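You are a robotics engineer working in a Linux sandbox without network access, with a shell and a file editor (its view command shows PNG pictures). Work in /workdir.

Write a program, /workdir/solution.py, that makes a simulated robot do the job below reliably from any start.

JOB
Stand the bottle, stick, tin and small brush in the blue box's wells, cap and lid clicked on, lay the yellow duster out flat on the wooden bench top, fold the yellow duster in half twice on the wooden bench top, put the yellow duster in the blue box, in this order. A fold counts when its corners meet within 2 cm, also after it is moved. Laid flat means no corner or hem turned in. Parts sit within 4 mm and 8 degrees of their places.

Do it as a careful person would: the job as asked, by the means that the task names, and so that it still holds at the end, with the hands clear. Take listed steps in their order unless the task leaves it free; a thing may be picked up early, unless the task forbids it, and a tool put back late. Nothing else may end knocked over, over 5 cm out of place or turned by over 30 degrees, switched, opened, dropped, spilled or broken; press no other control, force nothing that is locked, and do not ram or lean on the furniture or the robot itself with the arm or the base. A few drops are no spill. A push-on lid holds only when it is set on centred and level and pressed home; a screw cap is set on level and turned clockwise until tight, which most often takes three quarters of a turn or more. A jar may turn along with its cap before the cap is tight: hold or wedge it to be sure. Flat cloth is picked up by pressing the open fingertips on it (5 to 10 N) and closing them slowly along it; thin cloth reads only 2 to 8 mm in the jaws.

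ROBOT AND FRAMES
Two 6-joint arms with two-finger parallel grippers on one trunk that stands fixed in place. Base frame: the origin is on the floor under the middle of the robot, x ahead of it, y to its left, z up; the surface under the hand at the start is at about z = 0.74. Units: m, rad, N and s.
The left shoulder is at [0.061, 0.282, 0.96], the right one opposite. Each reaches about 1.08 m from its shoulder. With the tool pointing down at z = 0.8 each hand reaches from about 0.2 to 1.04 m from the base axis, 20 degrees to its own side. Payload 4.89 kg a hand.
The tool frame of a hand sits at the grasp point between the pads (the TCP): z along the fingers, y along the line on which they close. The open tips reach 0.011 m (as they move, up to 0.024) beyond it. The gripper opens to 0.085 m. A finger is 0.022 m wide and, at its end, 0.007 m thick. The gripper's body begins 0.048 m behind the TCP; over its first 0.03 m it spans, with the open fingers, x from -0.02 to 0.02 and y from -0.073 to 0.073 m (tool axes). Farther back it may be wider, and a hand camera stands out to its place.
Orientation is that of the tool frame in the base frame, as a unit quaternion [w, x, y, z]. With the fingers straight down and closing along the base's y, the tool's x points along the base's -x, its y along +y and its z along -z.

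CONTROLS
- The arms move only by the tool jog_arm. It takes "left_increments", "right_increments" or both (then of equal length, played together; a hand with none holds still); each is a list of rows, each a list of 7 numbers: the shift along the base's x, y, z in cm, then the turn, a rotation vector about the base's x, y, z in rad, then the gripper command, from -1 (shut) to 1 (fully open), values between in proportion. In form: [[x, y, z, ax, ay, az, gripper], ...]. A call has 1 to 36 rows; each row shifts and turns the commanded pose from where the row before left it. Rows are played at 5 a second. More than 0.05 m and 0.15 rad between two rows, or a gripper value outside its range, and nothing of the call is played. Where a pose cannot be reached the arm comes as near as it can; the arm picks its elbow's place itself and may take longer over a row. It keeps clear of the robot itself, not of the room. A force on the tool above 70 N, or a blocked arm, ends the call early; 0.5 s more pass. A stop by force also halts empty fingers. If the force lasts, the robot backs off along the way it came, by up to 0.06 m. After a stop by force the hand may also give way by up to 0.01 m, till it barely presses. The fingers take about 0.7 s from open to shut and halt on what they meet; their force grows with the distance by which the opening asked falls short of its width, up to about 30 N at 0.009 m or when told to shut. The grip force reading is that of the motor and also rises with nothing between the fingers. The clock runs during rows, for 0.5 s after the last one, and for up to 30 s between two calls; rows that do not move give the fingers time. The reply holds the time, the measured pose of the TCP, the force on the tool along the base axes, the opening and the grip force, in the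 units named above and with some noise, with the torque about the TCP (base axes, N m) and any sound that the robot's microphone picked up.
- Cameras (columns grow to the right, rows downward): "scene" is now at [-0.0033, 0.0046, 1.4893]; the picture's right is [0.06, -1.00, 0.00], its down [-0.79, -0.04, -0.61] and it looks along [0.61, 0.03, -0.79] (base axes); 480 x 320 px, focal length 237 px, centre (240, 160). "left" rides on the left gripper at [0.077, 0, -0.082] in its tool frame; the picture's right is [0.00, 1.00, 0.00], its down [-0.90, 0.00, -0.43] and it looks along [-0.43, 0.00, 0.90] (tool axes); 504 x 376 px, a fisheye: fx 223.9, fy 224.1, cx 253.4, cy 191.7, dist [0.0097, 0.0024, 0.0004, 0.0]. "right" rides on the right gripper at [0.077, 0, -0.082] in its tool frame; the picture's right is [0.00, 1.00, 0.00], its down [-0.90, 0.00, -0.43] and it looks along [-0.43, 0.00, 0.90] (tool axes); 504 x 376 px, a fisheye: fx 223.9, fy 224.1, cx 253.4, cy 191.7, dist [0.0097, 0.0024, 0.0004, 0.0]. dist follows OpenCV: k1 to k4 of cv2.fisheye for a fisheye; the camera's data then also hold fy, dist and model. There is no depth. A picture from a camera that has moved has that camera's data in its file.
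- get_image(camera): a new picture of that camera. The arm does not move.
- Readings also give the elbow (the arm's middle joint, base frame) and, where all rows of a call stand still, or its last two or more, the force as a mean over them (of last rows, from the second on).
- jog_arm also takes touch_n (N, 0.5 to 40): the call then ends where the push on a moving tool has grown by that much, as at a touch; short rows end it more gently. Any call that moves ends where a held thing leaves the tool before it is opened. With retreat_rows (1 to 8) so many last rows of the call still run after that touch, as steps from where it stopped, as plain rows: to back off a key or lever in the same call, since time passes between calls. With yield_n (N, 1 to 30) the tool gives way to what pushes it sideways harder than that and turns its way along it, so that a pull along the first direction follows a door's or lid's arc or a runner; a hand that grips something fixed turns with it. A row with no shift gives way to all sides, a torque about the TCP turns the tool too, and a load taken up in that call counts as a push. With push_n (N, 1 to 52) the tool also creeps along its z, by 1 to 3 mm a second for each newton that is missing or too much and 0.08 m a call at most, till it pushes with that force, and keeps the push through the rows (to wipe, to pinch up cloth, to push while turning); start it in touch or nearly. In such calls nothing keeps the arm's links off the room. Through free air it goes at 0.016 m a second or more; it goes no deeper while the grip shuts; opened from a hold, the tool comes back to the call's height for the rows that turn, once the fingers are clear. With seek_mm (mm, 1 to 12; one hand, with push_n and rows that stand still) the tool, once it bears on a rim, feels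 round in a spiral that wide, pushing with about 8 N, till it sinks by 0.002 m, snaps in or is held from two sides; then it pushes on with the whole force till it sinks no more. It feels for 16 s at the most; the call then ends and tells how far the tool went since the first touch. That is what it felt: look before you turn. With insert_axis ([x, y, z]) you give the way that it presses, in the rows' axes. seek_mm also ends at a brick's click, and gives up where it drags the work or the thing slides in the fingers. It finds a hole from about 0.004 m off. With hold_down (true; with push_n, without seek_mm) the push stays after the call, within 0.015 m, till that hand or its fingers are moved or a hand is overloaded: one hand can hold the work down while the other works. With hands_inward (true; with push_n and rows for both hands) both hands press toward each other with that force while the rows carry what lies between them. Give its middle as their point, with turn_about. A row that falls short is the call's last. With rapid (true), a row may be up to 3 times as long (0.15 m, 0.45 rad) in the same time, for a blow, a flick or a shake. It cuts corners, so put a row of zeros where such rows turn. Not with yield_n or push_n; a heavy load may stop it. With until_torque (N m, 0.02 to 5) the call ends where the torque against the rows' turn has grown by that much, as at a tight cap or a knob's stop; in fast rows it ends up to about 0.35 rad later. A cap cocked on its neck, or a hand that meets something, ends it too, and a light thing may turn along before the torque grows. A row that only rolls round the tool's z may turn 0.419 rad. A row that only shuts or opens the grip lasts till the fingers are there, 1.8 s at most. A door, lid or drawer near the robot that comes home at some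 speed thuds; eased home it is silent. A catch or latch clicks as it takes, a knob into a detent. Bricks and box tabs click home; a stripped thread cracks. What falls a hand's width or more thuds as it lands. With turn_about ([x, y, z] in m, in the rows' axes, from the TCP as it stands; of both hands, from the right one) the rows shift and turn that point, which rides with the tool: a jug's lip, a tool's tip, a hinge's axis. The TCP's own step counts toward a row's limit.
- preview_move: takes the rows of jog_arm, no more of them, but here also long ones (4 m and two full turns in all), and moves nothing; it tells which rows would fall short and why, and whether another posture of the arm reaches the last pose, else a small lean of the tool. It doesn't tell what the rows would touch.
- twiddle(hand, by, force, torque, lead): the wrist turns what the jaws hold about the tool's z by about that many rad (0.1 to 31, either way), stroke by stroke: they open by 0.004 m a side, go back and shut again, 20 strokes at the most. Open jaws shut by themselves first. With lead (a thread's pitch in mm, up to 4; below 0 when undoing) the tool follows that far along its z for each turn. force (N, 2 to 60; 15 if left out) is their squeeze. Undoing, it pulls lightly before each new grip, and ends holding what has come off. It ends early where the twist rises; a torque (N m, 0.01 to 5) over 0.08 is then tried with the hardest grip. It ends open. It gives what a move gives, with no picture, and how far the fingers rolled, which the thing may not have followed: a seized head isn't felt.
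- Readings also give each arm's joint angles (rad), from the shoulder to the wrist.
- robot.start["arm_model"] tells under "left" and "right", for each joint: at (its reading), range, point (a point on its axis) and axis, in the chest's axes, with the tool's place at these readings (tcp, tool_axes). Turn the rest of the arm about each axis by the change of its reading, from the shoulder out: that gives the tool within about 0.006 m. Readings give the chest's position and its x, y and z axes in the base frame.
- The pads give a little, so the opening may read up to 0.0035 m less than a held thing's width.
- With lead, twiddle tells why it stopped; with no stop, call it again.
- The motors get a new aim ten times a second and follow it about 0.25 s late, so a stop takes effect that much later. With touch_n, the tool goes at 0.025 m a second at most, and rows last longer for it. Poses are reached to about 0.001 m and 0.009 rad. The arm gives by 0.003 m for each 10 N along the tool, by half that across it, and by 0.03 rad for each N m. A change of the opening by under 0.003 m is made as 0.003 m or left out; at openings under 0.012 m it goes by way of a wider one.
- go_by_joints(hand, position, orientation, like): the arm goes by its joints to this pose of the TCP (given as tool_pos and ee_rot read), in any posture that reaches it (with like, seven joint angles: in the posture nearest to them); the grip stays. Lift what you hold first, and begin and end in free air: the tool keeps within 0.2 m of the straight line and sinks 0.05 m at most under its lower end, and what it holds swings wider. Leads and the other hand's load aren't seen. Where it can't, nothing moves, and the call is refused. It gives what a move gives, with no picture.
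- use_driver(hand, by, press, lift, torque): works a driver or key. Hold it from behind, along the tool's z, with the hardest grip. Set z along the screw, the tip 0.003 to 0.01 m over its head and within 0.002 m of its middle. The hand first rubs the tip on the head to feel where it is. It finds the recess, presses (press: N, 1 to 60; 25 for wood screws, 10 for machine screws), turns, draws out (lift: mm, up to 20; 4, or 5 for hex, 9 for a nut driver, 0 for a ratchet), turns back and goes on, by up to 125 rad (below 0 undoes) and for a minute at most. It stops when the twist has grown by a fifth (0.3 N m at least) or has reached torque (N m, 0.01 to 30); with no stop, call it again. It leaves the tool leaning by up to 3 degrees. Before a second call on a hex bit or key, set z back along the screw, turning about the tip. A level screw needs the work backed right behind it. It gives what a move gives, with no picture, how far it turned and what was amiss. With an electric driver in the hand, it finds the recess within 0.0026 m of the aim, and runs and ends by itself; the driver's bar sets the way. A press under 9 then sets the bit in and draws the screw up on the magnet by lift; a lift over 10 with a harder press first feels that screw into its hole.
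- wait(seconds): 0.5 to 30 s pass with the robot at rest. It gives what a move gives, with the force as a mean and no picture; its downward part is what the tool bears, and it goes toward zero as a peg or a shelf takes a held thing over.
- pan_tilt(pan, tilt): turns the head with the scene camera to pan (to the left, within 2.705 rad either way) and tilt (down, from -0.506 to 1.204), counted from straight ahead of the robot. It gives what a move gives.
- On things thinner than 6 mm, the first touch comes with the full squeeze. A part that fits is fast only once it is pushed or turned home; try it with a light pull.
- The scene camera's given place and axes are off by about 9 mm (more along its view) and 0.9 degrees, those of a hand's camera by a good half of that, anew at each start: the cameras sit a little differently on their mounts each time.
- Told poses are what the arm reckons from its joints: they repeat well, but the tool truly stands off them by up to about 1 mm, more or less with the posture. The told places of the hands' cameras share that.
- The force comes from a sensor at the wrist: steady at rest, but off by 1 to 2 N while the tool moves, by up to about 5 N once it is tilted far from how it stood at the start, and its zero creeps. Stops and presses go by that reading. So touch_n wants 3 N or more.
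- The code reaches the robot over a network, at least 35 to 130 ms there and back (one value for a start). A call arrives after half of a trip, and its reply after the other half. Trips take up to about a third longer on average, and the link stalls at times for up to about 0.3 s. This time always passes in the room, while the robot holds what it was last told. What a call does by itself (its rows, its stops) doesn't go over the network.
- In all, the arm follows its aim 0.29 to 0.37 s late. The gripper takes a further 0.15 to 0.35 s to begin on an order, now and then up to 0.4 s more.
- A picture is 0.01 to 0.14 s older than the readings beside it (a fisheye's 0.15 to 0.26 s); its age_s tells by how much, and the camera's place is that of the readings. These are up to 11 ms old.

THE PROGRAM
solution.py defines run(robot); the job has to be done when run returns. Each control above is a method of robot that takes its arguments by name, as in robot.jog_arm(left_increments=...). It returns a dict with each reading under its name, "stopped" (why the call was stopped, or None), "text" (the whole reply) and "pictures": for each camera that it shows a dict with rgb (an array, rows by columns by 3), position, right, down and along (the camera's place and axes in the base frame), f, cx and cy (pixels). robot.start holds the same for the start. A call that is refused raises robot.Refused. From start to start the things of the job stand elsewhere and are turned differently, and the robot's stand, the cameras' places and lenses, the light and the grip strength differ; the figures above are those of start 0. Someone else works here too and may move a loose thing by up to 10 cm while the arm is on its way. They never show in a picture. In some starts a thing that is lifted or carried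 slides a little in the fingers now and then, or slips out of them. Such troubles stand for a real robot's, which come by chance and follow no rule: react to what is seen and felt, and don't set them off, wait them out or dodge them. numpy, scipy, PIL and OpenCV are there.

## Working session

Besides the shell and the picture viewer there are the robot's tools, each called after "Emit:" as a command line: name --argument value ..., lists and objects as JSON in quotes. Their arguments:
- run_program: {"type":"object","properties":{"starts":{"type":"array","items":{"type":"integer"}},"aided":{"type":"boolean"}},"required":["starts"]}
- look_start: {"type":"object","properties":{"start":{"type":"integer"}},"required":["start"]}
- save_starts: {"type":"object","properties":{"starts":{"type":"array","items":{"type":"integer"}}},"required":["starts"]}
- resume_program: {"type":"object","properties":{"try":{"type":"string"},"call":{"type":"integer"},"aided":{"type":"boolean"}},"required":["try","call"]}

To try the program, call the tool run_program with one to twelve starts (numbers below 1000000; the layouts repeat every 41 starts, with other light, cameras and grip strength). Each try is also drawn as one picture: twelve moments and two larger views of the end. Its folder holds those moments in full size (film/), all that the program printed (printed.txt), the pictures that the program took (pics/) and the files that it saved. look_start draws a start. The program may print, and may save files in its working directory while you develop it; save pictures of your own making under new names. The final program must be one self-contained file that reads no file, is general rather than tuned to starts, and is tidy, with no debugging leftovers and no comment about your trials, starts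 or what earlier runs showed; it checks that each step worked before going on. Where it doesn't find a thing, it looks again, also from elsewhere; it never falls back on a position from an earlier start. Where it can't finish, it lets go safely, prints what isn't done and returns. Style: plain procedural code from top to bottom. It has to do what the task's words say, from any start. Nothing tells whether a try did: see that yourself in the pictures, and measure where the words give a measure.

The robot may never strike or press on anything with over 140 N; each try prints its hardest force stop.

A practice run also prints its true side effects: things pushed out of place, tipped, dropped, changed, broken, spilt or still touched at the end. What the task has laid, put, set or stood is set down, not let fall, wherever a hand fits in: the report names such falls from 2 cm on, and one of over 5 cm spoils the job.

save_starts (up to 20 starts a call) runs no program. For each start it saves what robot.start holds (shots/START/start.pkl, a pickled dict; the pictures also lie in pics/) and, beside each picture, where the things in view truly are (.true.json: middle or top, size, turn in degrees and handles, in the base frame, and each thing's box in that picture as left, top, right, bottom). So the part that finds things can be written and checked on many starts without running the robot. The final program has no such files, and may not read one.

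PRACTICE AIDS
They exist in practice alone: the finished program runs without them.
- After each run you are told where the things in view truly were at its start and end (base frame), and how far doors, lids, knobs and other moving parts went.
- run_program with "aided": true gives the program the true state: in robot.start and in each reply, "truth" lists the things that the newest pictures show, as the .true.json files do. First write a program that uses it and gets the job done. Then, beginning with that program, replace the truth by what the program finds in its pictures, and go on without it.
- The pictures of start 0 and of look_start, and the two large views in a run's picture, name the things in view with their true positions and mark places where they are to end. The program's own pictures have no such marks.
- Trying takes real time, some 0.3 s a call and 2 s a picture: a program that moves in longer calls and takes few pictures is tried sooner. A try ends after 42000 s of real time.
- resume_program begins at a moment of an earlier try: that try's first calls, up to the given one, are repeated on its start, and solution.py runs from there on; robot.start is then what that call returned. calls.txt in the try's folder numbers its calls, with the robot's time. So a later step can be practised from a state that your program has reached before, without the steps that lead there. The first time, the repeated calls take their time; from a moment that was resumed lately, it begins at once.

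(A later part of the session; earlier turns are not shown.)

```bash
cd /workdir/dev; cat p8_fold.py p9_run.py
```

```text
# ---------------------------------------------------------------- folding the duster and putting it away

def pull(shape, near, lane):
    """Draw the duster, by the edge that leads, till it lies square in the lane with its near edge at this u."""
    length, along = shape.sides[0], heading(shape.yaw)[:2]
    way = math.copysign(length / 2 - 0.05, near + length / 2 - shape.middle[0])
    place = shape.middle + way * along
    slide(place, 0.0, [near + length / 2 + way, lane] - place, -shape.yaw)


def hang_over_end(shape, lane):
    """Slide the duster till its near edge hangs a little over the bench's end; returns its shape, as if it lay flat."""
    length = shape.sides[0]
    for _ in range(4):
        pull(shape, -OVERHANG, lane)
        shape = see_shape((length / 2, lane), max(shape.sides))
        drooping = np.array([max(0.0, length - shape.sides[0] - 0.003), 0.0])
        shape.middle, shape.sides = shape.middle - drooping / 2, shape.sides + drooping
        shape.near = {hand: shape.near[hand] - drooping for hand in HANDS}
        if all(abs(shape.near[hand][0] + OVERHANG) < 0.0075 for hand in HANDS):
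            break
    return shape


def edge_attitude(hand, tilt, turn=0.0):
    """Yaw and lean of a hand that holds the near edge, its fingers tilted about that edge away from the bench's end."""
    hanging = attitude(-SIDE[hand] * math.pi / 2, np.array([0.0, SPLAY[hand]]))
    return yaw_and_lean(Rotation.from_euler("yz", [-min(tilt, MOST_TILT[hand]), turn]) * hanging)


def edge_paths(places, stations, turn=0.0):
    """Paths for the hands that hold the near edge, through stations of (way beyond their places, height, tilt)."""
    return {hand: [tip_pose(hand, places[hand] + way * heading(turn)[:2], height, *edge_attitude(hand, tilt, turn))
                   for way, height, tilt in stations] for hand in HANDS}


def scoop_pose(hand, place, height, width):
    """The pose in which the lower finger's tip is at this height over a place."""
    yaw, lean = edge_attitude(hand, MOST_TILT[hand])
    yaw, lean = st.bench_yaw + yaw, bench_lean(lean)
    _, y, z = attitude(yaw, lean).as_matrix().T
    return on_bench(*place, TABLE + height) + width / 2 * y * np.sign(y[2]) - tip_length(width) * z, yaw, lean


def clamp_edge(shape):
    """Scoop the overhanging edge up and take it flat between the jaws, near its ends."""
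    width, across = 0.06, {hand: shape.near[hand][1] - SIDE[hand] * INSET for hand in HANDS}
    for hand in HANDS:
        st.grip[hand] = grip_command(width)
    lead(edge_paths({hand: np.array([0.0, across[hand] + 0.04 * SIDE[hand]]) for hand in HANDS}, [(-0.02, 0.17, 0.35)]), 0.045)
    for way, step in ((((-0.03, 0.04), (-0.028, -0.028), (-0.012, -0.028)), 0.025), (SCOOP, 0.008)):
        lead({hand: [scoop_pose(hand, (u, across[hand]), height, width) for u, height in way] for hand in HANDS}, step)
    rows = {}
    for hand in HANDS:
        widths = [width, 0.048, 0.036, 0.025, 0.014, 0.0]
        way = [tool_position(hand)] + [scoop_pose(hand, (SCOOP[-1][0], across[hand]), SCOOP[-1][1], w)[0] for w in widths[1:]]
        rows[hand] = [[*(100 * (b - a)), 0, 0, 0, grip_command(w)] for a, b, w in zip(way, way[1:], widths[1:])]
        rows[hand] += [[0.0] * 6 + [-1.0]] * 4
    play(rows)
    if not all(holds_cloth(hand) for hand in HANDS):
        raise Trouble("the jaws did not catch the duster's edge")


def slip_off(yaw, way):
    """Open the jaws a little, and draw the fingers back from the edge that they held."""
    set_jaws(HANDS, 0.016)
    back = [*(-20 * way * heading(yaw)[:2]), 0.08, 0, 0, 0, grip_command(0.016)]
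    play({hand: still_rows(hand, 2) + [back] * 5 for hand in HANDS})
    lift_off(HANDS)
    park("right")


def see_corner(hand, near):
    """Where the hand's camera shows the corner of the duster that lies under its fingers."""
    view, outward = look(hand), np.array([-1, SIDE[hand]])
    points = grid_points(on_bench(*near, TABLE + 0.003), st.bench_yaw, 0.06, 0.06, 0.001)
    yellowness = sample(view.tint, project(view, points), np.nan)[..., 1]
    outline = largest_outline(points, yellowness > max(0.27, 0.45 * np.nanpercentile(yellowness, 90))) * outward
    tip = outline[np.argmax(outline.sum(1))]
    return np.percentile(outline[np.linalg.norm(outline - tip, axis=1) < 0.03], 90, axis=0) * outward


def check_folded(shape, length, width):
    if np.any(shape.sides > [length + 0.011, width + 0.014]) or min(shape.sides) < DUSTER / 2 - 0.012 or shape.gap > 0.017:
        raise Trouble("the corners of the folded duster do not meet")
    return shape


def fold(shape, lane, width):
    """Fold the duster in half; returns its new shape.

    It is lifted by its near edge, trailed up over the bench's end till its free edge lies on the top,
    and the held edge is laid back onto that one.
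    """
    shape = hang_over_end(shape, lane)
    clamp_edge(shape)
    starts = {hand: tip_place(hand) for hand in HANDS}
    grips = {hand: starts[hand] - shape.near[hand] + [LANDING, 0.0] for hand in HANDS}
    corners = {hand: np.array([0.035, shape.near[hand][1]]) for hand in HANDS}
    lead(edge_paths(starts, DRAPE), 0.022)
    for way, height in ((0.016, 0.024), (0.0, 0.015)):
        corners = {hand: see_corner(hand, corners[hand]) for hand in HANDS}
        lead(edge_paths({hand: corners[hand] + grips[hand] for hand in HANDS}, [(way, height, 0.7)]), 0.006)
    slip_off(st.bench_yaw, 0.03)
    return check_folded(see_shape((0.035 + DUSTER / 4, lane), 0.8 * width), DUSTER / 2, width)


def quarter_turn(shape, lane):
    """Turn the folded duster so that its right edge is the near one; returns its new shape."""
    middle = np.array([DUSTER / 2 + 0.025, lane])
    pull(shape, middle[0] - shape.sides[0] / 2, lane)
    slide(middle, 0.0, np.zeros(2), -math.pi / 2)
    return see_shape(middle, DUSTER)


def put_in_box(shape, lane):
    """Carry the folded duster by its open edge, and trail it into the box."""
    clamp_edge(hang_over_end(shape, lane))
    lifted = edge_paths({hand: tip_place(hand) for hand in HANDS}, ((0.01, 0.04, 0.9), (0.06, 0.12, 0.5), (0.1, 0.2, 0.3)))
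    laid = edge_paths({hand: bench_uv(in_box(0.0, SIDE[hand] * span_held() / 2, 0.0)) for hand in HANDS},
                      ((0.05, 0.2, 0.3), (0.05, 0.165, 0.3), (-0.04, 0.07, 0.45), (-0.086, 0.022, 0.5)), st.box_yaw - st.bench_yaw)
    lead({hand: lifted[hand] + laid[hand] for hand in HANDS}, 0.02)
    slip_off(st.box_yaw, 0.02)
    middle = bench_uv(in_box(-0.039, 0.0, 0.0))
    if flat_distance(check_folded(see_shape(middle, DUSTER / 2), DUSTER / 2 + 0.003, DUSTER / 2).middle, middle) > 0.032:
        raise Trouble("the duster does not lie within the box")


def pack_duster():
    st.patches.pop("duster", None)
    lane = LANE - 0.04
    for _ in range(10):
        try:
            shape = fold(lay_out(), LANE, DUSTER)
            shape = fold(quarter_turn(shape, lane), lane, DUSTER / 2)
            put_in_box(shape, lane)
            return
        except Trouble as trouble:
            print("duster:", trouble)
            put_duster_down()
    raise Trouble("the duster is not folded and in the box")


# ---------------------------------------------------------------- the job

def begin(robot):
    st.robot, st.heard, st.done, st.rounds = robot, [], [], 0
    st.grip, st.load = {hand: 1.0 for hand in HANDS}, {hand: None for hand in HANDS}
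    st.not_upright, st.not_toppled = {name: [] for name in PARTS}, {name: [] for name in PARTS}
    st.mounts, st.places, st.patches = {hand: [] for hand in HANDS}, {}, {}
    keep(robot.start)


def run(robot):
    begin(robot)
    try:
        first_look()
        for name in PARTS:
            pack_part(name)
        pack_duster()
    except Trouble as trouble:
        print("Not done:", trouble)
    for hand in HANDS:
        park(hand)
```

```bash
cd /workdir/dev; cat p2_vision.py p3_find.py
```

```text
# ---------------------------------------------------------------- pictures

def make_view(picture, position, axes, mount):
    """A picture with its camera's data, corrected for how the camera sits on its mount."""
    return SimpleNamespace(
        rgb=np.asarray(picture["rgb"], np.float32), position=position + axes @ mount[:3],
        axes=axes @ Rotation.from_rotvec(mount[3:]).as_matrix(), dist=picture.get("dist"),
        focal=np.array([picture["f"], picture.get("fy", picture["f"])]),
        centre=np.array([picture["cx"], picture["cy"]]))


def in_lens(view, local):
    """Pixels of points given in the camera's own axes."""
    across = np.hypot(local[..., 0], local[..., 1]) + 1e-12
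    if view.dist is None:
        scale = 1 / np.maximum(local[..., 2], 1e-3)
    else:
        angle = np.arctan2(across, local[..., 2])
        scale = angle * np.polyval([*view.dist[::-1], 1.0], angle ** 2) / across
    return view.centre + view.focal * local[..., :2] * scale[..., None]


def project(view, points):
    return in_lens(view, (points - view.position) @ view.axes)


def sample(image, pixels, outside=0.0):
    flat = pixels.reshape(-1, 2).astype(np.float32)
    rows = np.pad(flat, ((0, -len(flat) % 1024), (0, 0))).reshape(-1, 1024, 2)
    values = cv2.remap(image, rows, None, cv2.INTER_LINEAR, borderValue=(outside,) * 4)
    return values.reshape(-1, *image.shape[2:])[:len(flat)].reshape(pixels.shape[:-1] + image.shape[2:])


def edge_profiles(image, pixels, normals, reach):
    """Offsets along the normals, and how fast the image changes at each of them."""
    offsets = np.arange(-reach - 2, reach + 2.01, 0.25)
    line = pixels[:, None] + offsets[:, None] * normals[:, None]
    tangents = (normals[:, ::-1] * [1, -1])[:, None]
    values = np.mean([sample(image, line + side * tangents) for side in (-1.0, 0.0, 1.0)], 0)
    return offsets[8:-8], gaussian_filter1d(values, 3.0, axis=1, order=1)[:, 8:-8] * 4


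def search_outline(image, outline, guess, spans, rising):
    """The numbers, each within its span of the guess, that lay the outline on the clearest edges."""
    pixels, normals = outline(guess)
    moves = np.array([outline(guess + nudge)[0] - pixels for nudge in np.diag(spans) / 100]) * 100
    counts = np.minimum(np.round(np.linalg.norm(moves, axis=2).mean(1) / 1.5), 14).astype(int)
    tries = np.stack(np.meshgrid(*[np.arange(-n, n + 1) / max(n, 1) for n in counts]), -1).reshape(-1, len(guess))
    tried = pixels + np.tensordot(tries, moves, 1)
    light = cv2.GaussianBlur(np.log(image + 8), (0, 0), 1.0)
    change = sample(light, tried + 1.5 * normals) - sample(light, tried - 1.5 * normals)
    clearness = np.tanh(3 * (change.mean(2) if rising else np.linalg.norm(change, axis=2))).mean(1)
    return guess + tries[np.argmax(clearness)] * spans


def fit_outline(image, outline, guess, spans, spread, rising=False):
    """Fit the numbers of outline(numbers) -> (pixels, outward normals) to the image's edges.

    Returns the numbers and the share of the outline under which an edge was found.
    """
    spread = np.add(spread, 1e-5)
    numbers = guess = search_outline(image, outline, np.array(guess, float), np.array(spans, float), rising)
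    for reach in (5, 3, 2, 1.5):
        pixels, normals = outline(numbers)
        offsets, slopes = edge_profiles(image, pixels, normals, reach)
        strength = np.maximum(slopes.mean(2), 0) if rising else np.linalg.norm(slopes, axis=2)
        peak = np.clip(np.argmax(strength * np.exp(-0.3 * (offsets / reach) ** 2), 1), 1, len(offsets) - 2)
        before, at, after = (strength[np.arange(len(peak)), peak + k] for k in (-1, 0, 1))
        found = offsets[peak] + 0.125 * (after - before) / np.maximum(2 * at - before - after, 1e-6)
        weight = np.minimum(at / (np.median(at) + 1e-6), 1.0) * (at > np.maximum(before, after))
        jacobian = np.array([np.sum((outline(numbers + nudge)[0] - pixels) * normals, 1)
                             for nudge in np.diag(spread) / 100]).T * 100
        step = np.zeros(len(numbers))
        for tolerance in np.array([1.0, 0.6, 0.4, 0.25, 0.2, 0.2]) * reach:
            trust = weight / (tolerance ** 2 + (found - jacobian @ step) ** 2)
            step = np.linalg.solve(jacobian.T @ (trust[:, None] * jacobian) + np.eye(len(step)),
                                   jacobian.T @ (trust * found) + (guess - numbers) / spread)
        numbers = numbers + step * spread
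    return numbers, float(np.mean((np.abs(found - jacobian @ step) < 0.9) & (weight > 0.15)))


def in_picture(to_pixels, points, tangents, outward):
    """Pixels of outline points and the outline's outward normals there."""
    pixels = to_pixels(points)
    normals = (to_pixels(points + 1e-4 * tangents) - pixels)[..., ::-1] * [1, -1]
    side = np.sign(np.sum(normals * (to_pixels(points + 1e-4 * outward) - pixels), -1))
    return pixels, normals * (side / (np.linalg.norm(normals, axis=-1) + 1e-12))[..., None]


def straight_edges(edges, count):
    """Points, tangents and outward directions along edges given as (start, end, outward)."""
    start, end, outward = (np.repeat(np.array(column, float), count, 0) for column in zip(*edges))
    share = np.tile(np.linspace(0.12, 0.88, count), len(edges))[:, None]
    return start + share * (end - start), (end - start) / np.linalg.norm(end - start, axis=1)[:, None], outward


def rim(size, z=0.0, count=32):
    """Points, tangents and outward directions round a level circle (radius) or rectangle (half sides)."""
    if np.ndim(size):
        x, y = size
        return straight_edges([((s * x, -y, z), (s * x, y, z), (s, 0, 0)) for s in (-1, 1)]
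                              + [((-x, s * y, z), (x, s * y, z), (0, s, 0)) for s in (-1, 1)], count // 4)
    outward = np.array([heading((k + 0.5) * 2 * math.pi / count) for k in range(count)])
    return size * outward + z * UP, np.cross(UP, outward), outward


def joined(*outlines):
    return tuple(np.concatenate(column) for column in zip(*outlines))


def gripper_outline():
    """The edges of the open pads and of the palm that a hand's camera sees, in that camera's axes."""
    near, far, tip, middle, back = 0.01054, -0.00834, 0.0081, -0.01, -0.0281
    edges = []
    for side in (-1, 1):
        inner, outer, palm = side * 0.04156, side * 0.0496, side * 0.01495
        edges += [((near, inner, tip), (near, outer, tip), (1, 0, 1)),
                  ((near, inner, tip), (far, inner, tip), (0, -side, 1)),
                  ((far, inner, tip), (far, inner, middle), (0, -side, 0)),
                  ((far, inner, middle), (far, inner, back), (0, -side, 0)),
                  ((far, inner, back), (far, (inner + outer) / 2, back), (-1, 0, -1)),
                  ((near, outer, tip), (near, outer, 0.0), (0, side, 0)),
                  ((0.0121, palm, -0.0497), (0.0121, palm / 2, -0.0497), (0, 0, 1)),
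                  ((0.0121, palm, -0.0497), (0.0121, palm, -0.0517), (0, side, 0))]
    points, tangents, outward = straight_edges(edges, 6)
    return (points - CAMERA_AT) @ CAMERA_AXES, tangents @ CAMERA_AXES, outward @ CAMERA_AXES


def find_mount(view):
    """How a hand's camera sits on its mount, from where it shows the open gripper; and how well that fits."""
    edges = gripper_outline()

    def outline(mount):
        turn = Rotation.from_rotvec(mount[3:]).as_matrix()
        return in_picture(lambda points: in_lens(view, (points - mount[:3]) @ turn), *edges)

    return fit_outline(view.rgb, outline, np.zeros(6), [0.011] * 3 + [0] * 3, [0.005] * 3 + [0.007] * 3, rising=True)


# ---------------------------------------------------------------- finding things

def tints(rgb):
    """Per pixel, the logs of red over green, of green over blue and of the brightness."""
    light = np.log(rgb + 8)
    return np.stack([light[..., 0] - light[..., 1], light[..., 1] - light[..., 2], light.mean(-1)], -1)


def add_tints(view, wood_points):
    """Give the view its tints as they differ from the wood's; NaN where the gripper or lens rim hides the scene."""
    tint = tints(cv2.GaussianBlur(view.rgb, (0, 0), 1.0))
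    seen = sample(tint, project(view, wood_points), np.nan).reshape(-1, 3)
    wood = np.array([0.16, 0.29, np.percentile(tint[..., 2], 70)])
    for tolerance in (0.16, 0.1, 0.07):
        close = np.linalg.norm((seen - wood) * [1, 1, 0.15], axis=1) < tolerance
        if close.sum() > 30:
            wood = np.median(seen[close], 0)
    view.tint = (tint - wood).astype(np.float32)
    dark = cv2.connectedComponents(np.uint8(view.tint[..., 2] < np.where(view.tint[..., 1] > 0.1, -1.8, -0.95)))[1]
    border = np.unique(np.r_[dark[0], dark[-1], dark[:, 0], dark[:, -1]])
    view.tint[cv2.dilate(np.uint8(np.isin(dark, border[border > 0])), np.ones((5, 5))) > 0] = np.nan
    return view


def likeness(view, colour):
    return np.exp(-0.5 * np.sum(((view.tint - colour[0]) / colour[1]) ** 2, -1) ** 2).astype(np.float32)


def grid_points(centre, yaw, half_u, half_v, cell):
    u, v = np.meshgrid(np.arange(-half_u, half_u + 1e-6, cell), np.arange(-half_v, half_v + 1e-6, cell), indexing="ij")
    return centre + u[..., None] * heading(yaw) + v[..., None] * heading(yaw + math.pi / 2)


def placed(points, places, yaws):
    """The points of a thing, for each of its places and yaws."""
    cos, sin = np.cos(yaws)[..., None], np.sin(yaws)[..., None]
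    x, y, z = points.T
    return places[..., None, :] + np.stack([cos * x - sin * y, sin * x + cos * y, z + 0 * cos], -1)


def pattern_scores(views, pattern, places, yaw):
    """How well the views show a pattern of (colour, points, weight) at each place; with no yaw it faces each camera."""
    scores = 0.0
    for colour, points, weight in pattern:
        values = []
        for view in views:
            to_camera = view.position - places
            yaws = np.arctan2(to_camera[..., 1], to_camera[..., 0]) if yaw is None else np.array(yaw)
            values.append(sample(likeness(view, colour), project(view, placed(points, places, yaws)), np.nan))
        values = np.concatenate(values, -1)
        scores += weight * np.nansum(values, -1) / (np.isfinite(values).sum(-1) + 0.25 * len(points))
    return scores


def best_place(views, pattern, places, yaws):
    """The place and yaw at which the pattern fits best, and its score."""
    scores = np.array([pattern_scores(views, pattern, places, yaw) for yaw in yaws])
    turn, index = np.unravel_index(np.argmax(scores), scores.shape)
    return places[index], yaws[turn], float(scores[turn, index])


def places_showing(views, colour, places, z):
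    """Those of the places at which some view shows this colour at height z above them."""
    places = places.reshape(-1, 3)
    shown = np.any([sample(likeness(view, colour), project(view, places + z * UP)) > 0.3 for view in views], 0)
    return places[shown] if shown.any() else places[:1]


def silhouette(tiers, eye, count=32):
    """The outline of a part, in its own axes, as seen from the eye."""
    pieces = []
    for size, low, high in tiers:
        points, tangents, outward = rim(size, high, count)
        points[np.sum(outward * (eye - points), 1) > 0, 2] = low
        pieces.append((points, tangents, outward))
        if high > low and not np.ndim(size) and math.hypot(eye[0], eye[1]) > 1.5 * size:
            sides = [heading(bearing(eye) + s * math.acos(size / math.hypot(eye[0], eye[1]))) for s in (-1, 1)]
            pieces.append(straight_edges([(size * s + low * UP, size * s + high * UP, s) for s in sides], count // 6))
    edges = joined(*pieces)
    for size, _, high in tiers[1:]:
        share = (high - edges[0][:, 2:]) / (eye[2] - edges[0][:, 2:])
        shown = (share[:, 0] <= 0) | (np.hypot(*(edges[0] + share * (eye - edges[0]))[:, :2].T) > size + 0.001)
        edges = [column[shown] for column in edges]
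    return edges


def part_pattern(part):
    """The part's colour within its patch and none of it round about."""
    size, low, high = part.patch
    points, _, outward = silhouette([part.patch], np.array([0.3, 0.0, 0.3]), 12)
    middle = (low + high) / 2 * UP
    inside = np.r_[points - 0.002 * outward, middle + (points - middle) * 0.5]
    outside = np.r_[points + 0.003 * outward, points + 0.009 * outward]
    pattern = [(part.colour, inside, 1.0), (part.colour, outside, -1.5)]
    if part is PARTS["tin"]:
        pattern += [(BROWN, rim(0.024, 0.018, 12)[0][[0, 1, -2, -1]], 0.4), (YELLOW, outside, -0.5)]
    return pattern


def ways_to_lie(name):
    """The ways in which a part may rest, as patches (colour, points, normals) round the place at which to hold it."""
    grip, foot_colour, bands = SKINS[name]
    patches = []
    for colour, size, low, high in bands:
        rings = [rim(size, z, 16) for z in np.linspace(low + 0.001, high - 0.001, 2 + int((high - low) / 0.012))]
        patches.append((colour, *joined(*rings)[::2]))
    for colour, size, z, side in ((foot_colour, bands[0][1], 0.0, -1), (PARTS[name].colour, bands[-1][1], high, 1)):
        points = np.concatenate([rim(np.multiply(size, share), z, 8)[0] for share in (0.4, 0.75)])
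        patches.append((colour, points, np.tile(side * UP, (len(points), 1))))
    lies = []
    for spin, tilt in [(1, 0), (1, 1)] + [(1, 2)] * (high < 0.05) + [(0, 1)] * (name == "brush"):
        turn = Rotation.from_euler("zy", [spin * math.pi / 2, tilt * math.pi / 2])
        points = turn.apply(np.concatenate([patch[1] for patch in patches]))
        origin, size = np.array([grip * (tilt == 1), 0.0, points[:, 2].min()]), np.ptp(points, axis=0)
        lies.append(SimpleNamespace(
            upright=tilt == 0, grip=grip if tilt == 1 else size[0] / 2, width=size[1], height=size[2],
            patches=[(colour, turn.apply(points) - origin, turn.apply(normals)) for colour, points, normals in patches]))
    return lies


def lie_pattern(lie, to_eye):
    """The colours that a resting part shows in this direction, and none of them round about."""
    across = unit(np.cross(to_eye, [0.6, 0.8, 0.0]))
    plane = np.array([across, np.cross(to_eye, across)])
    points = np.concatenate([patch[1] for patch in lie.patches])
    ways = rim(1.0, 0.0, 20)[2][:, :2] @ plane
    outermost = points[np.argmax(points @ ways.T, 0)]
    outermost = (2 * outermost + np.roll(outermost, 1, 0)) / 3
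    ring = np.concatenate([outermost + gap * ways for gap in (0.005, 0.01)])
    shown = [(colour, points[normals @ to_eye > 0.3]) for colour, points, normals in lie.patches]
    colours = {colour: np.concatenate([points for same, points in shown if same == colour]) for colour, _ in shown}
    weights = {colour: math.sqrt(len(points)) for colour, points in colours.items() if len(points)}
    return [(colour, points, sign * weight / sum(weights.values()))
            for colour, weight in weights.items() for points, sign in ((colours[colour], 1.0), (ring, -1.5))]


def box_pattern():
    floor = grid_points(np.array([-0.04, 0.0, 0.005]), 0.0, 0.08, 0.08, 0.04).reshape(-1, 3)
    foam = grid_points(np.array([WELL_LINE, 0.0, FOAM]), 0.0, 0.02, 0.1, 0.04).reshape(-1, 3)
    return [(BLUE, floor, 1.0), (BLUE, foam, -0.5), (GREY_FOAM, foam, 0.5),
            (BLUE, rim(np.add(BOX, 0.012), 0.02, 24)[0], -1.0), (WOOD, rim(np.subtract(BOX, 0.01), 0.02, 24)[0], -1.0)]


def bench_outline():
    """The near end and the front edge of the bench top, from the corner between them."""
    return straight_edges([((0, 0, 0), (0, BENCH_WIDTH, 0), (-1, 0, 0)), ((0, 0, 0), (0.8, 0, 0), (0, -1, 0))], 24)


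def fit_level(view, edges, place, yaw, spans, rising=False):
    """Fit the place and yaw of a thing that stands level; also returns how well it fits."""
    def outline(numbers):
        turn = Rotation.from_euler("z", numbers[2]).as_matrix()
        return in_picture(lambda points: project(view, at_height(numbers, place[2]) + points @ turn.T), *edges)

    numbers, quality = fit_outline(view.rgb, outline, [place[0], place[1], yaw], spans, [0.005, 0.005, 0.02], rising)
    return at_height(numbers, place[2]), numbers[2], quality


def find_box(views, places):
    """Set the middle of the box and the yaw of its end with the wells; tells whether the views show it."""
    places = places_showing(views, BLUE, places, 0.005)
    place, yaw, score = best_place(views, box_pattern(), places, np.arange(36) * math.pi / 18)
    near = grid_points(place, yaw, 0.02, 0.02, 0.004).reshape(-1, 3)
    place, yaw, score = best_place(views, box_pattern(), near, yaw + np.arange(-0.15, 0.16, 0.025))
    if score > 0.5:
        st.box, st.box_yaw = place, yaw
    return score > 0.5


def find_bench(views, near, yaw, span):
    """Set the bench top's near front corner and its yaw, searching within span of a first guess."""
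    points, _, outward = bench_outline()
    gap = span / 12
    pattern = [(WOOD, points - gap * outward / 2, 1.0), (WOOD, points + gap * outward / 2, -1.0),
               (WOOD, points + 3 * gap * outward, -1.0)]
    places = grid_points(near, yaw, span, span, span / 24).reshape(-1, 3)
    corner, yaw, score = best_place(views, pattern, places, yaw + np.linspace(-0.8, 0.8, 17) * span)
    view = min(views, key=lambda view: np.linalg.norm(view.position - corner))
    st.bench_corner, st.bench_yaw, _ = fit_level(view, bench_outline(), corner, yaw, [gap, gap, gap])
    return score > 0.3


def bench_points(cell):
    """A grid over the part of the bench top that the hands can reach."""
    return grid_points(on_bench(0.33, BENCH_WIDTH / 2), st.bench_yaw, 0.325, BENCH_WIDTH / 2 - 0.005, cell)


def in_box(u, v, z):
    return st.box + u * heading(st.box_yaw) + v * heading(st.box_yaw + math.pi / 2) + z * UP


def seat(name):
    """Where the foot of a part belongs."""
    part = PARTS[name]
    if part.well:
        return in_box(WELL_LINE, part.well[0], WELL_FLOOR)
    return seat(part.closes[0]) + part.closes[1] * UP


def on_ground(points):
    """The points, set on what lies under them: the bench top, the box's floor or its foam."""
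    u, v = ((points - st.box) @ heading(st.box_yaw + turn) for turn in (0, math.pi / 2))
    height = np.where((np.abs(u) < BOX[0]) & (np.abs(v) < BOX[1]), np.where(u > FOAM_EDGE, FOAM, 0.004), 0.0)
    return points * [1, 1, 0] + (TABLE + height)[..., None] * UP


def move_box(view, edges, spans, rising):
    place, yaw, quality = fit_level(view, edges, st.box, st.box_yaw, spans, rising)
    if quality > 0.25:
        st.box, st.box_yaw = place, yaw
    return quality > 0.25


def fit_box(view):
    """Correct the box's place from its rim and the edge of its foam; tells whether they fitted."""
    foam = straight_edges([((FOAM_EDGE, -0.11, FOAM), (FOAM_EDGE, 0.11, FOAM), (-1, 0, 0))], 12)
    return move_box(view, joined(rim(BOX, 0.032, 48), foam), [0.02, 0.02, 0.06], False)


def fit_wells(view):
    """Correct the box's place from its empty wells; tells whether they fitted."""
    wells = [(rim(part.well[1], FOAM), part.well[0]) for name, part in PARTS.items() if part.well and name not in st.done]
    edges = joined(*[(points + [WELL_LINE, v, 0], *rest) for (points, *rest), v in wells])
    return move_box(view, edges, [0.007, 0.007, 0.02], True)


def fit_part(view, name, place, rotation, spans, hidden=0.0):
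    """Fit a part's place and rotation to its edges, leaving out what is below the height hidden."""
    part = PARTS[name]
    edges = silhouette(part.tiers, rotation.inv().apply(view.position - place))
    edges = [column[edges[0][:, 2] >= hidden] for column in edges]
    middle = (part.height - part.depth) * UP

    def moved(numbers):
        turned = rotation * Rotation.from_rotvec(numbers[3:])
        return place + rotation.apply(middle + numbers[:3]) - turned.apply(middle), turned

    def outline(numbers):
        foot, turned = moved(numbers)
        return in_picture(lambda points: project(view, foot + turned.apply(points)), *edges)

    image = view.rgb
    if name == "brush":
        image = cv2.GaussianBlur(100 * ((image[..., [1, 1, 1]] + 8) / (image[..., :1] + 8)) ** 3, (0, 0), 1.0)
    numbers, quality = fit_outline(image, outline, np.zeros(6), spans, np.divide(spans, 3), name == "brush")
    return (*moved(numbers), quality)


def find_part(views, name, places):
    """The best of these places for the part, its yaw there and the score."""
    part = PARTS[name]
    places = places_showing(views, part.colour, places, part.patch[2] - 0.004)
    yaws = np.arange(18) * math.pi / 18 if name == "brush" else [None]
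    place, yaw, score = best_place(views, part_pattern(part), places, yaws)
    return place, yaw or 0.0, score


def measure_part(view, name, near, hidden=0.0):
    """The place and yaw of a part that stands close to near, or None if the view does not show it."""
    place, yaw, score = find_part([view], name, grid_points(near, 0.0, 0.024, 0.024, 0.0015))
    place, rotation, quality = fit_part(view, name, place, Rotation.from_euler("z", yaw),
                                        [0.012, 0.012, 0, 0, 0, 0.2 * (name == "brush")], hidden)
    return (place, bearing(rotation.apply([1, 0, 0]))) if score > 0.15 and score + quality > 0.5 else None
```

```bash
cd /workdir/dev; cat p4_hands.py p6_cloth.py
```

```text
# ---------------------------------------------------------------- keeping clear and looking

def gripper_balls(position, yaw, lean, width):
    """Balls (x, y, z, radius) that cover the fingers, the gripper's body and the camera."""
    tip = tip_length(width)
    balls = [(x, side * (width / 2 + 0.004), tip - back, 0.004)
             for side in (-1, 1) for x in (-0.007, 0.007) for back in (0.004, 0.014, 0.026)]
    balls += [(0, side * (width / 2 + 0.014), tip - 0.045, 0.014) for side in (-1, 1)]
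    balls += [(0, y, -0.068, 0.022) for y in (-0.05, -0.025, 0, 0.025, 0.05)]
    balls = np.array(balls + [(0, 0, -0.115, 0.042), (*CAMERA_AT, 0.028)])
    balls[:, :3] = position + attitude(yaw, lean).apply(balls[:, :3])
    return balls


def load_balls(hand, position, yaw, lean):
    """Small balls round the foot of the part that the hand holds."""
    if st.load[hand] is None:
        return np.zeros((0, 4))
    name, offset, turn = st.load[hand]
    points = position + attitude(yaw, lean).apply(offset + turn.apply(rim(PARTS[name].size, 0.0, 12)[0]))
    return np.c_[points, np.full(len(points), 0.002)]


def posts(*leaving_out):
    """Upright cylinders (x, y, radius, top) that stand for all things on the bench."""
    box = grid_points(st.box, st.box_yaw, *np.subtract(BOX, 0.006), 0.0124).reshape(-1, 3)
    things = [np.c_[box[:, :2], np.zeros((len(box), 2)) + [0.007, TABLE + FOAM]]] * ("box" not in leaving_out)
    things += [[[*place[:2], np.linalg.norm(PARTS[name].size), place[2] + PARTS[name].height]]
               for name, (place, _) in st.places.items() if name not in leaving_out]
    things += [np.c_[points, np.zeros((len(points), 2)) + [0.003, top]]
               for name, (points, top) in st.patches.items() if name not in leaving_out]
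    return np.concatenate(things + [np.zeros((1, 4))])


def clearance(balls, cylinders):
    aside = np.hypot(*(balls[:, None, :2] - cylinders[:, :2]).transpose(2, 0, 1)) - cylinders[:, 2]
    above = balls[:, 2:3] - cylinders[:, 3]
    return float(np.min(np.hypot(np.maximum(aside, 0), np.maximum(above, 0)) - balls[:, 3:]))


def settle(hand, position, yaw, lean=NO_LEAN, step=0.045, **options):
    """Go straight to a pose and make up for what is missing; returns why the move stopped, or None."""
    for _ in range(3):
        stopped = travel({hand: [(position, yaw, lean)]}, step, **options)
        if stopped or np.linalg.norm(tool_position(hand) - position) < 0.0006:
            return stopped
    if np.linalg.norm(tool_position(hand) - position) > 0.004:
        raise Trouble("the %s hand did not get to %s" % (hand, np.round(position, 2)))
    return None


def way_over(hand, position, yaw, lean):
    """A path to this pose that passes over the things on the bench, but no higher than it must."""
    start, (start_yaw, start_lean) = tool_position(hand), yaw_and_lean(tool_rotation(hand))
    ends = np.array([np.r_[start, unwound(hand, start, start_yaw), start_lean],
                     np.r_[position, unwound(hand, position, yaw), lean]])
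    cylinders = posts(st.load[hand] and st.load[hand][0])
    for z in np.arange(min(*ends[:, 2], 1.04), 1.05, 0.01):
        ends[:, 2] = np.maximum(ends[:, 2], z)
        poses = [(p[:3], p[3], p[4:]) for p in np.linspace(*ends, 4 + int(flat_distance(start, position) / 0.02))]
        if all(clearance(np.r_[gripper_balls(*p, opening(hand)), load_balls(hand, *p)], cylinders) > 0.012
               for p in poses):
            break
    return [poses[0], poses[-1], (position, yaw, lean)]


def park(hand):
    if np.linalg.norm(tool_position(hand) - PARK[hand]) > 0.02:
        for _ in range(2):
            travel({hand: way_over(hand, PARK[hand], 0.0, NO_LEAN)})
            if np.linalg.norm(tool_position(hand) - PARK[hand]) < 0.02:
                break


def approach(hand, position, yaw, lean=NO_LEAN, step=0.045):
    """Bring one hand to a pose in free air."""
    stopped = travel({hand: way_over(hand, position, yaw, lean)}, step)
    if not stopped and np.linalg.norm(tool_position(hand) - position) > 0.002:
        stopped = settle(hand, position, yaw, lean, step)
    if stopped:
        raise Trouble(stopped)


def go(hand, position, yaw, lean=NO_LEAN, step=0.045):
    """Bring one hand to a pose in free air, with the other one out of its way."""
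    park(HANDS[hand == "left"])
    approach(hand, position, yaw, lean, step)


def hand_view(hand, picture):
    """The view of a picture just taken; the open gripper in it tells how the camera sits."""
    if opening(hand) > 0.084 and len(st.mounts[hand]) < 5:
        st.mounts[hand].append(find_mount(make_view(picture, np.zeros(3), np.eye(3), np.zeros(6))))
    best = max(quality for _, quality in st.mounts[hand])
    mount = np.mean([mount for mount, quality in st.mounts[hand] if quality > 0.8 * best], 0)
    axes = tool_rotation(hand).as_matrix()
    return make_view(picture, tool_position(hand) + axes @ CAMERA_AT, axes @ CAMERA_AXES, mount)


def look(hand):
    play({hand: still_rows(hand, 1)})
    return add_tints(hand_view(hand, st.robot.get_image(camera=hand)["pictures"][hand]), bench_points(0.015))


def look_at(hand, point, distance, yaw):
    """Look down on a point with the fingers open, from nearer the shoulder if need be."""
    st.grip[hand] = 1.0
    target, out = point + 0.03 * heading(yaw), heading(bearing(point - shoulder(hand)))
    for tilt in np.arange(0.0, 0.9, 0.05):
        position = target + distance * (math.cos(tilt) * UP - math.sin(tilt) * out)
        if can_reach(hand, position, yaw, tilt * out[:2]):
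            approach(hand, position, yaw, tilt * out[:2])
            return look(hand)
    raise Trouble("the %s hand cannot look at %s" % (hand, np.round(point, 2)))


def shown_by_all(views, colour, points):
    """Which points have this colour in every view that shows them."""
    values = np.array([sample(likeness(view, colour), project(view, points), np.nan) for view in views])
    return np.any(values > 0.4, 0) & ~np.any(values < 0.15, 0)


def first_look():
    """Find the box and the bench top roughly, with the head's camera."""
    picture = st.robot.start["pictures"]["scene"]
    ahead = grid_points(np.array([0.7, 0.0, TABLE]), 0.0, 0.45, 0.5, 0.015)
    for pan in (0.0, 0.5, -0.5, None):
        axes = np.array([picture["right"], picture["down"], picture["along"]]).T
        view = add_tints(make_view(picture, np.array(picture["position"]), axes, np.zeros(6)), ahead)
        if find_box([view], ahead):
            add_tints(view, grid_points(st.box, st.box_yaw, 0.3, 0.3, 0.01))
            if find_bench([view], in_box(-0.3, -BENCH_WIDTH / 2, 0.0), st.box_yaw, 0.3):
                return
        if pan is not None:
            travel({hand: [(PARK[hand], 0.0, NO_LEAN)] for hand in HANDS})
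            keep(st.robot.pan_tilt(pan=pan, tilt=0.9))
            picture = st.robot.get_image(camera="scene")["pictures"]["scene"]
    raise Trouble("the blue box on its bench was not found")


def look_round():
    """Pictures of the work place from above; each round is taken from slightly other places."""
    views = []
    aside = 0.03 * heading(2.4 * st.rounds) * (st.rounds > 0)
    st.rounds += 1
    for hand, u, v in LOOKOUTS:
        position = on_bench(u, v, 1.02) + aside
        lean = least_lean(hand, position, st.bench_yaw, most=0.5)
        if lean is not None:
            st.grip[hand] = 1.0
            go(hand, position, st.bench_yaw, lean)
            views.append(look(hand))
    return views


def survey():
    """Find the bench, the box, the duster and the parts that are still loose; returns the views."""
    views = look_round()
    if st.rounds == 1:
        find_bench(views, st.bench_corner, st.bench_yaw, 0.06)
    if not find_box(views, bench_points(0.012)):
        raise Trouble("the blue box was not found")
    fit_box(min(views, key=lambda view: np.linalg.norm(view.position - st.box)))
    places = on_ground(bench_points(0.004).reshape(-1, 3))
    st.places = {name: (seat(name), st.box_yaw) for name in st.done}
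    for name in ("stick", "cap", "tin", "brush", "lid", "bottle"):
        if name not in st.done:
            taken = [place for place, _ in st.places.values()] + st.not_upright[name][-2:]
            free = np.all([np.hypot(*(places - place)[:, :2].T) > 0.024 for place in taken + [np.zeros(3)]], 0)
            place, yaw, score = find_part(views, name, places[free])
            if score > 0.12:
                st.places[name] = place, yaw
    points = bench_points(0.006).reshape(-1, 3) + 0.02 * UP
    green = points[shown_by_all(views, GREEN, points)]
    if "cap" in st.places:
        green = green[np.hypot(*(green - st.places["cap"][0])[:, :2].T) > 0.035]
    st.patches = {"duster": (points[shown_by_all(views, YELLOW, points)][:, :2], TABLE + 0.055),
                  "tray": (green[:, :2], TABLE + 0.026)}
    return views


# ---------------------------------------------------------------- handling the duster

def holds_cloth(hand):
    return opening(hand) > 0.0005


def level_pose(hand, points, yaw, width):
    """The pose nearest to upright at this yaw that has both open fingertips on the first point, and serves for the others."""
    options = [(2 * abs(tilt) + abs(turn) + flip / 3, yaw + turn + flip, tilt) for flip in (0.0, math.pi)
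               for turn in np.arange(-3, 4) * 0.4 for tilt in np.arange(-14, 15) * 0.05]
    for _, yaw, tilt in sorted(options):
        lean = tilt * heading(yaw)[:2]
        back = 0.011 * abs(math.sin(tilt)) * UP - attitude(yaw, lean).apply([0, 0, tip_length(width)])
        if all(can_reach(hand, point + back + z * UP, yaw, lean) for point in points for z in (0.0, 0.07)):
            return points[0] + back, yaw, lean
    raise Trouble("the %s hand cannot reach the duster" % hand)


def come_down(hand, position, yaw, lean):
    """Bring the hand over a pose and lower it till it touches."""
    approach(hand, position + 0.06 * UP, yaw, lean)
    travel({hand: [(position + 0.022 * UP, yaw, lean)]}, 0.02)
    play({hand: [[0, 0, -0.4, 0, 0, 0, st.grip[hand]]] * 8}, touch_n=4)


def pinch(hand, point, yaw, width, inward=np.zeros(3)):
    """Press the open fingertips on the cloth and close them along it; tells whether they hold cloth.

    The finger on the inward side, if one is given, stays where it is.
    """
    st.grip[hand] = grip_command(width)
    position, yaw, lean = level_pose(hand, [at_height(point, TABLE)], yaw, width)
    come_down(hand, position, yaw, lean)
    widths = [*np.linspace(width, 0.014, round((width - 0.014) / 0.006) + 1), 0.0]
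    closing = heading(yaw + math.pi / 2)
    drift = 50 * np.sign(inward @ closing) * closing
    rows = [[*(drift * (a - b)), 0, 0, 0, grip_command(b)] for a, b in zip(widths, widths[1:])]
    play({hand: still_rows(hand, 3) + rows + [[0.0] * 6 + [-1.0]] * 4}, push_n=7)
    return holds_cloth(hand)


def pull_duster_from(place):
    """Draw the duster a few centimetres away from a part that it covers."""
    cloth = np.c_[st.patches["duster"][0], np.full(len(st.patches["duster"][0]), TABLE)]
    near = cloth[np.linalg.norm(cloth - place, axis=1) < 0.1]
    if len(near):
        away = heading(bearing(near.mean(0) - place))
        yaw = bearing(away) - math.pi / 2
        hand = min(HANDS, key=lambda hand: flat_distance(shoulder(hand), place))
        park(HANDS[hand == "left"])
        if pinch(hand, place + 0.06 * away, yaw + math.pi * (abs(wrap(yaw - arm_heading(hand, place))) > 1.6), 0.04):
            shift(hand, 0.02 * UP + 0.045 * away, 0.012)
            shift(hand, 0.015 * (away - UP), 0.012)
        set_jaws([hand], 0.04)
        shift(hand, 0.08 * UP, 0.02)
```

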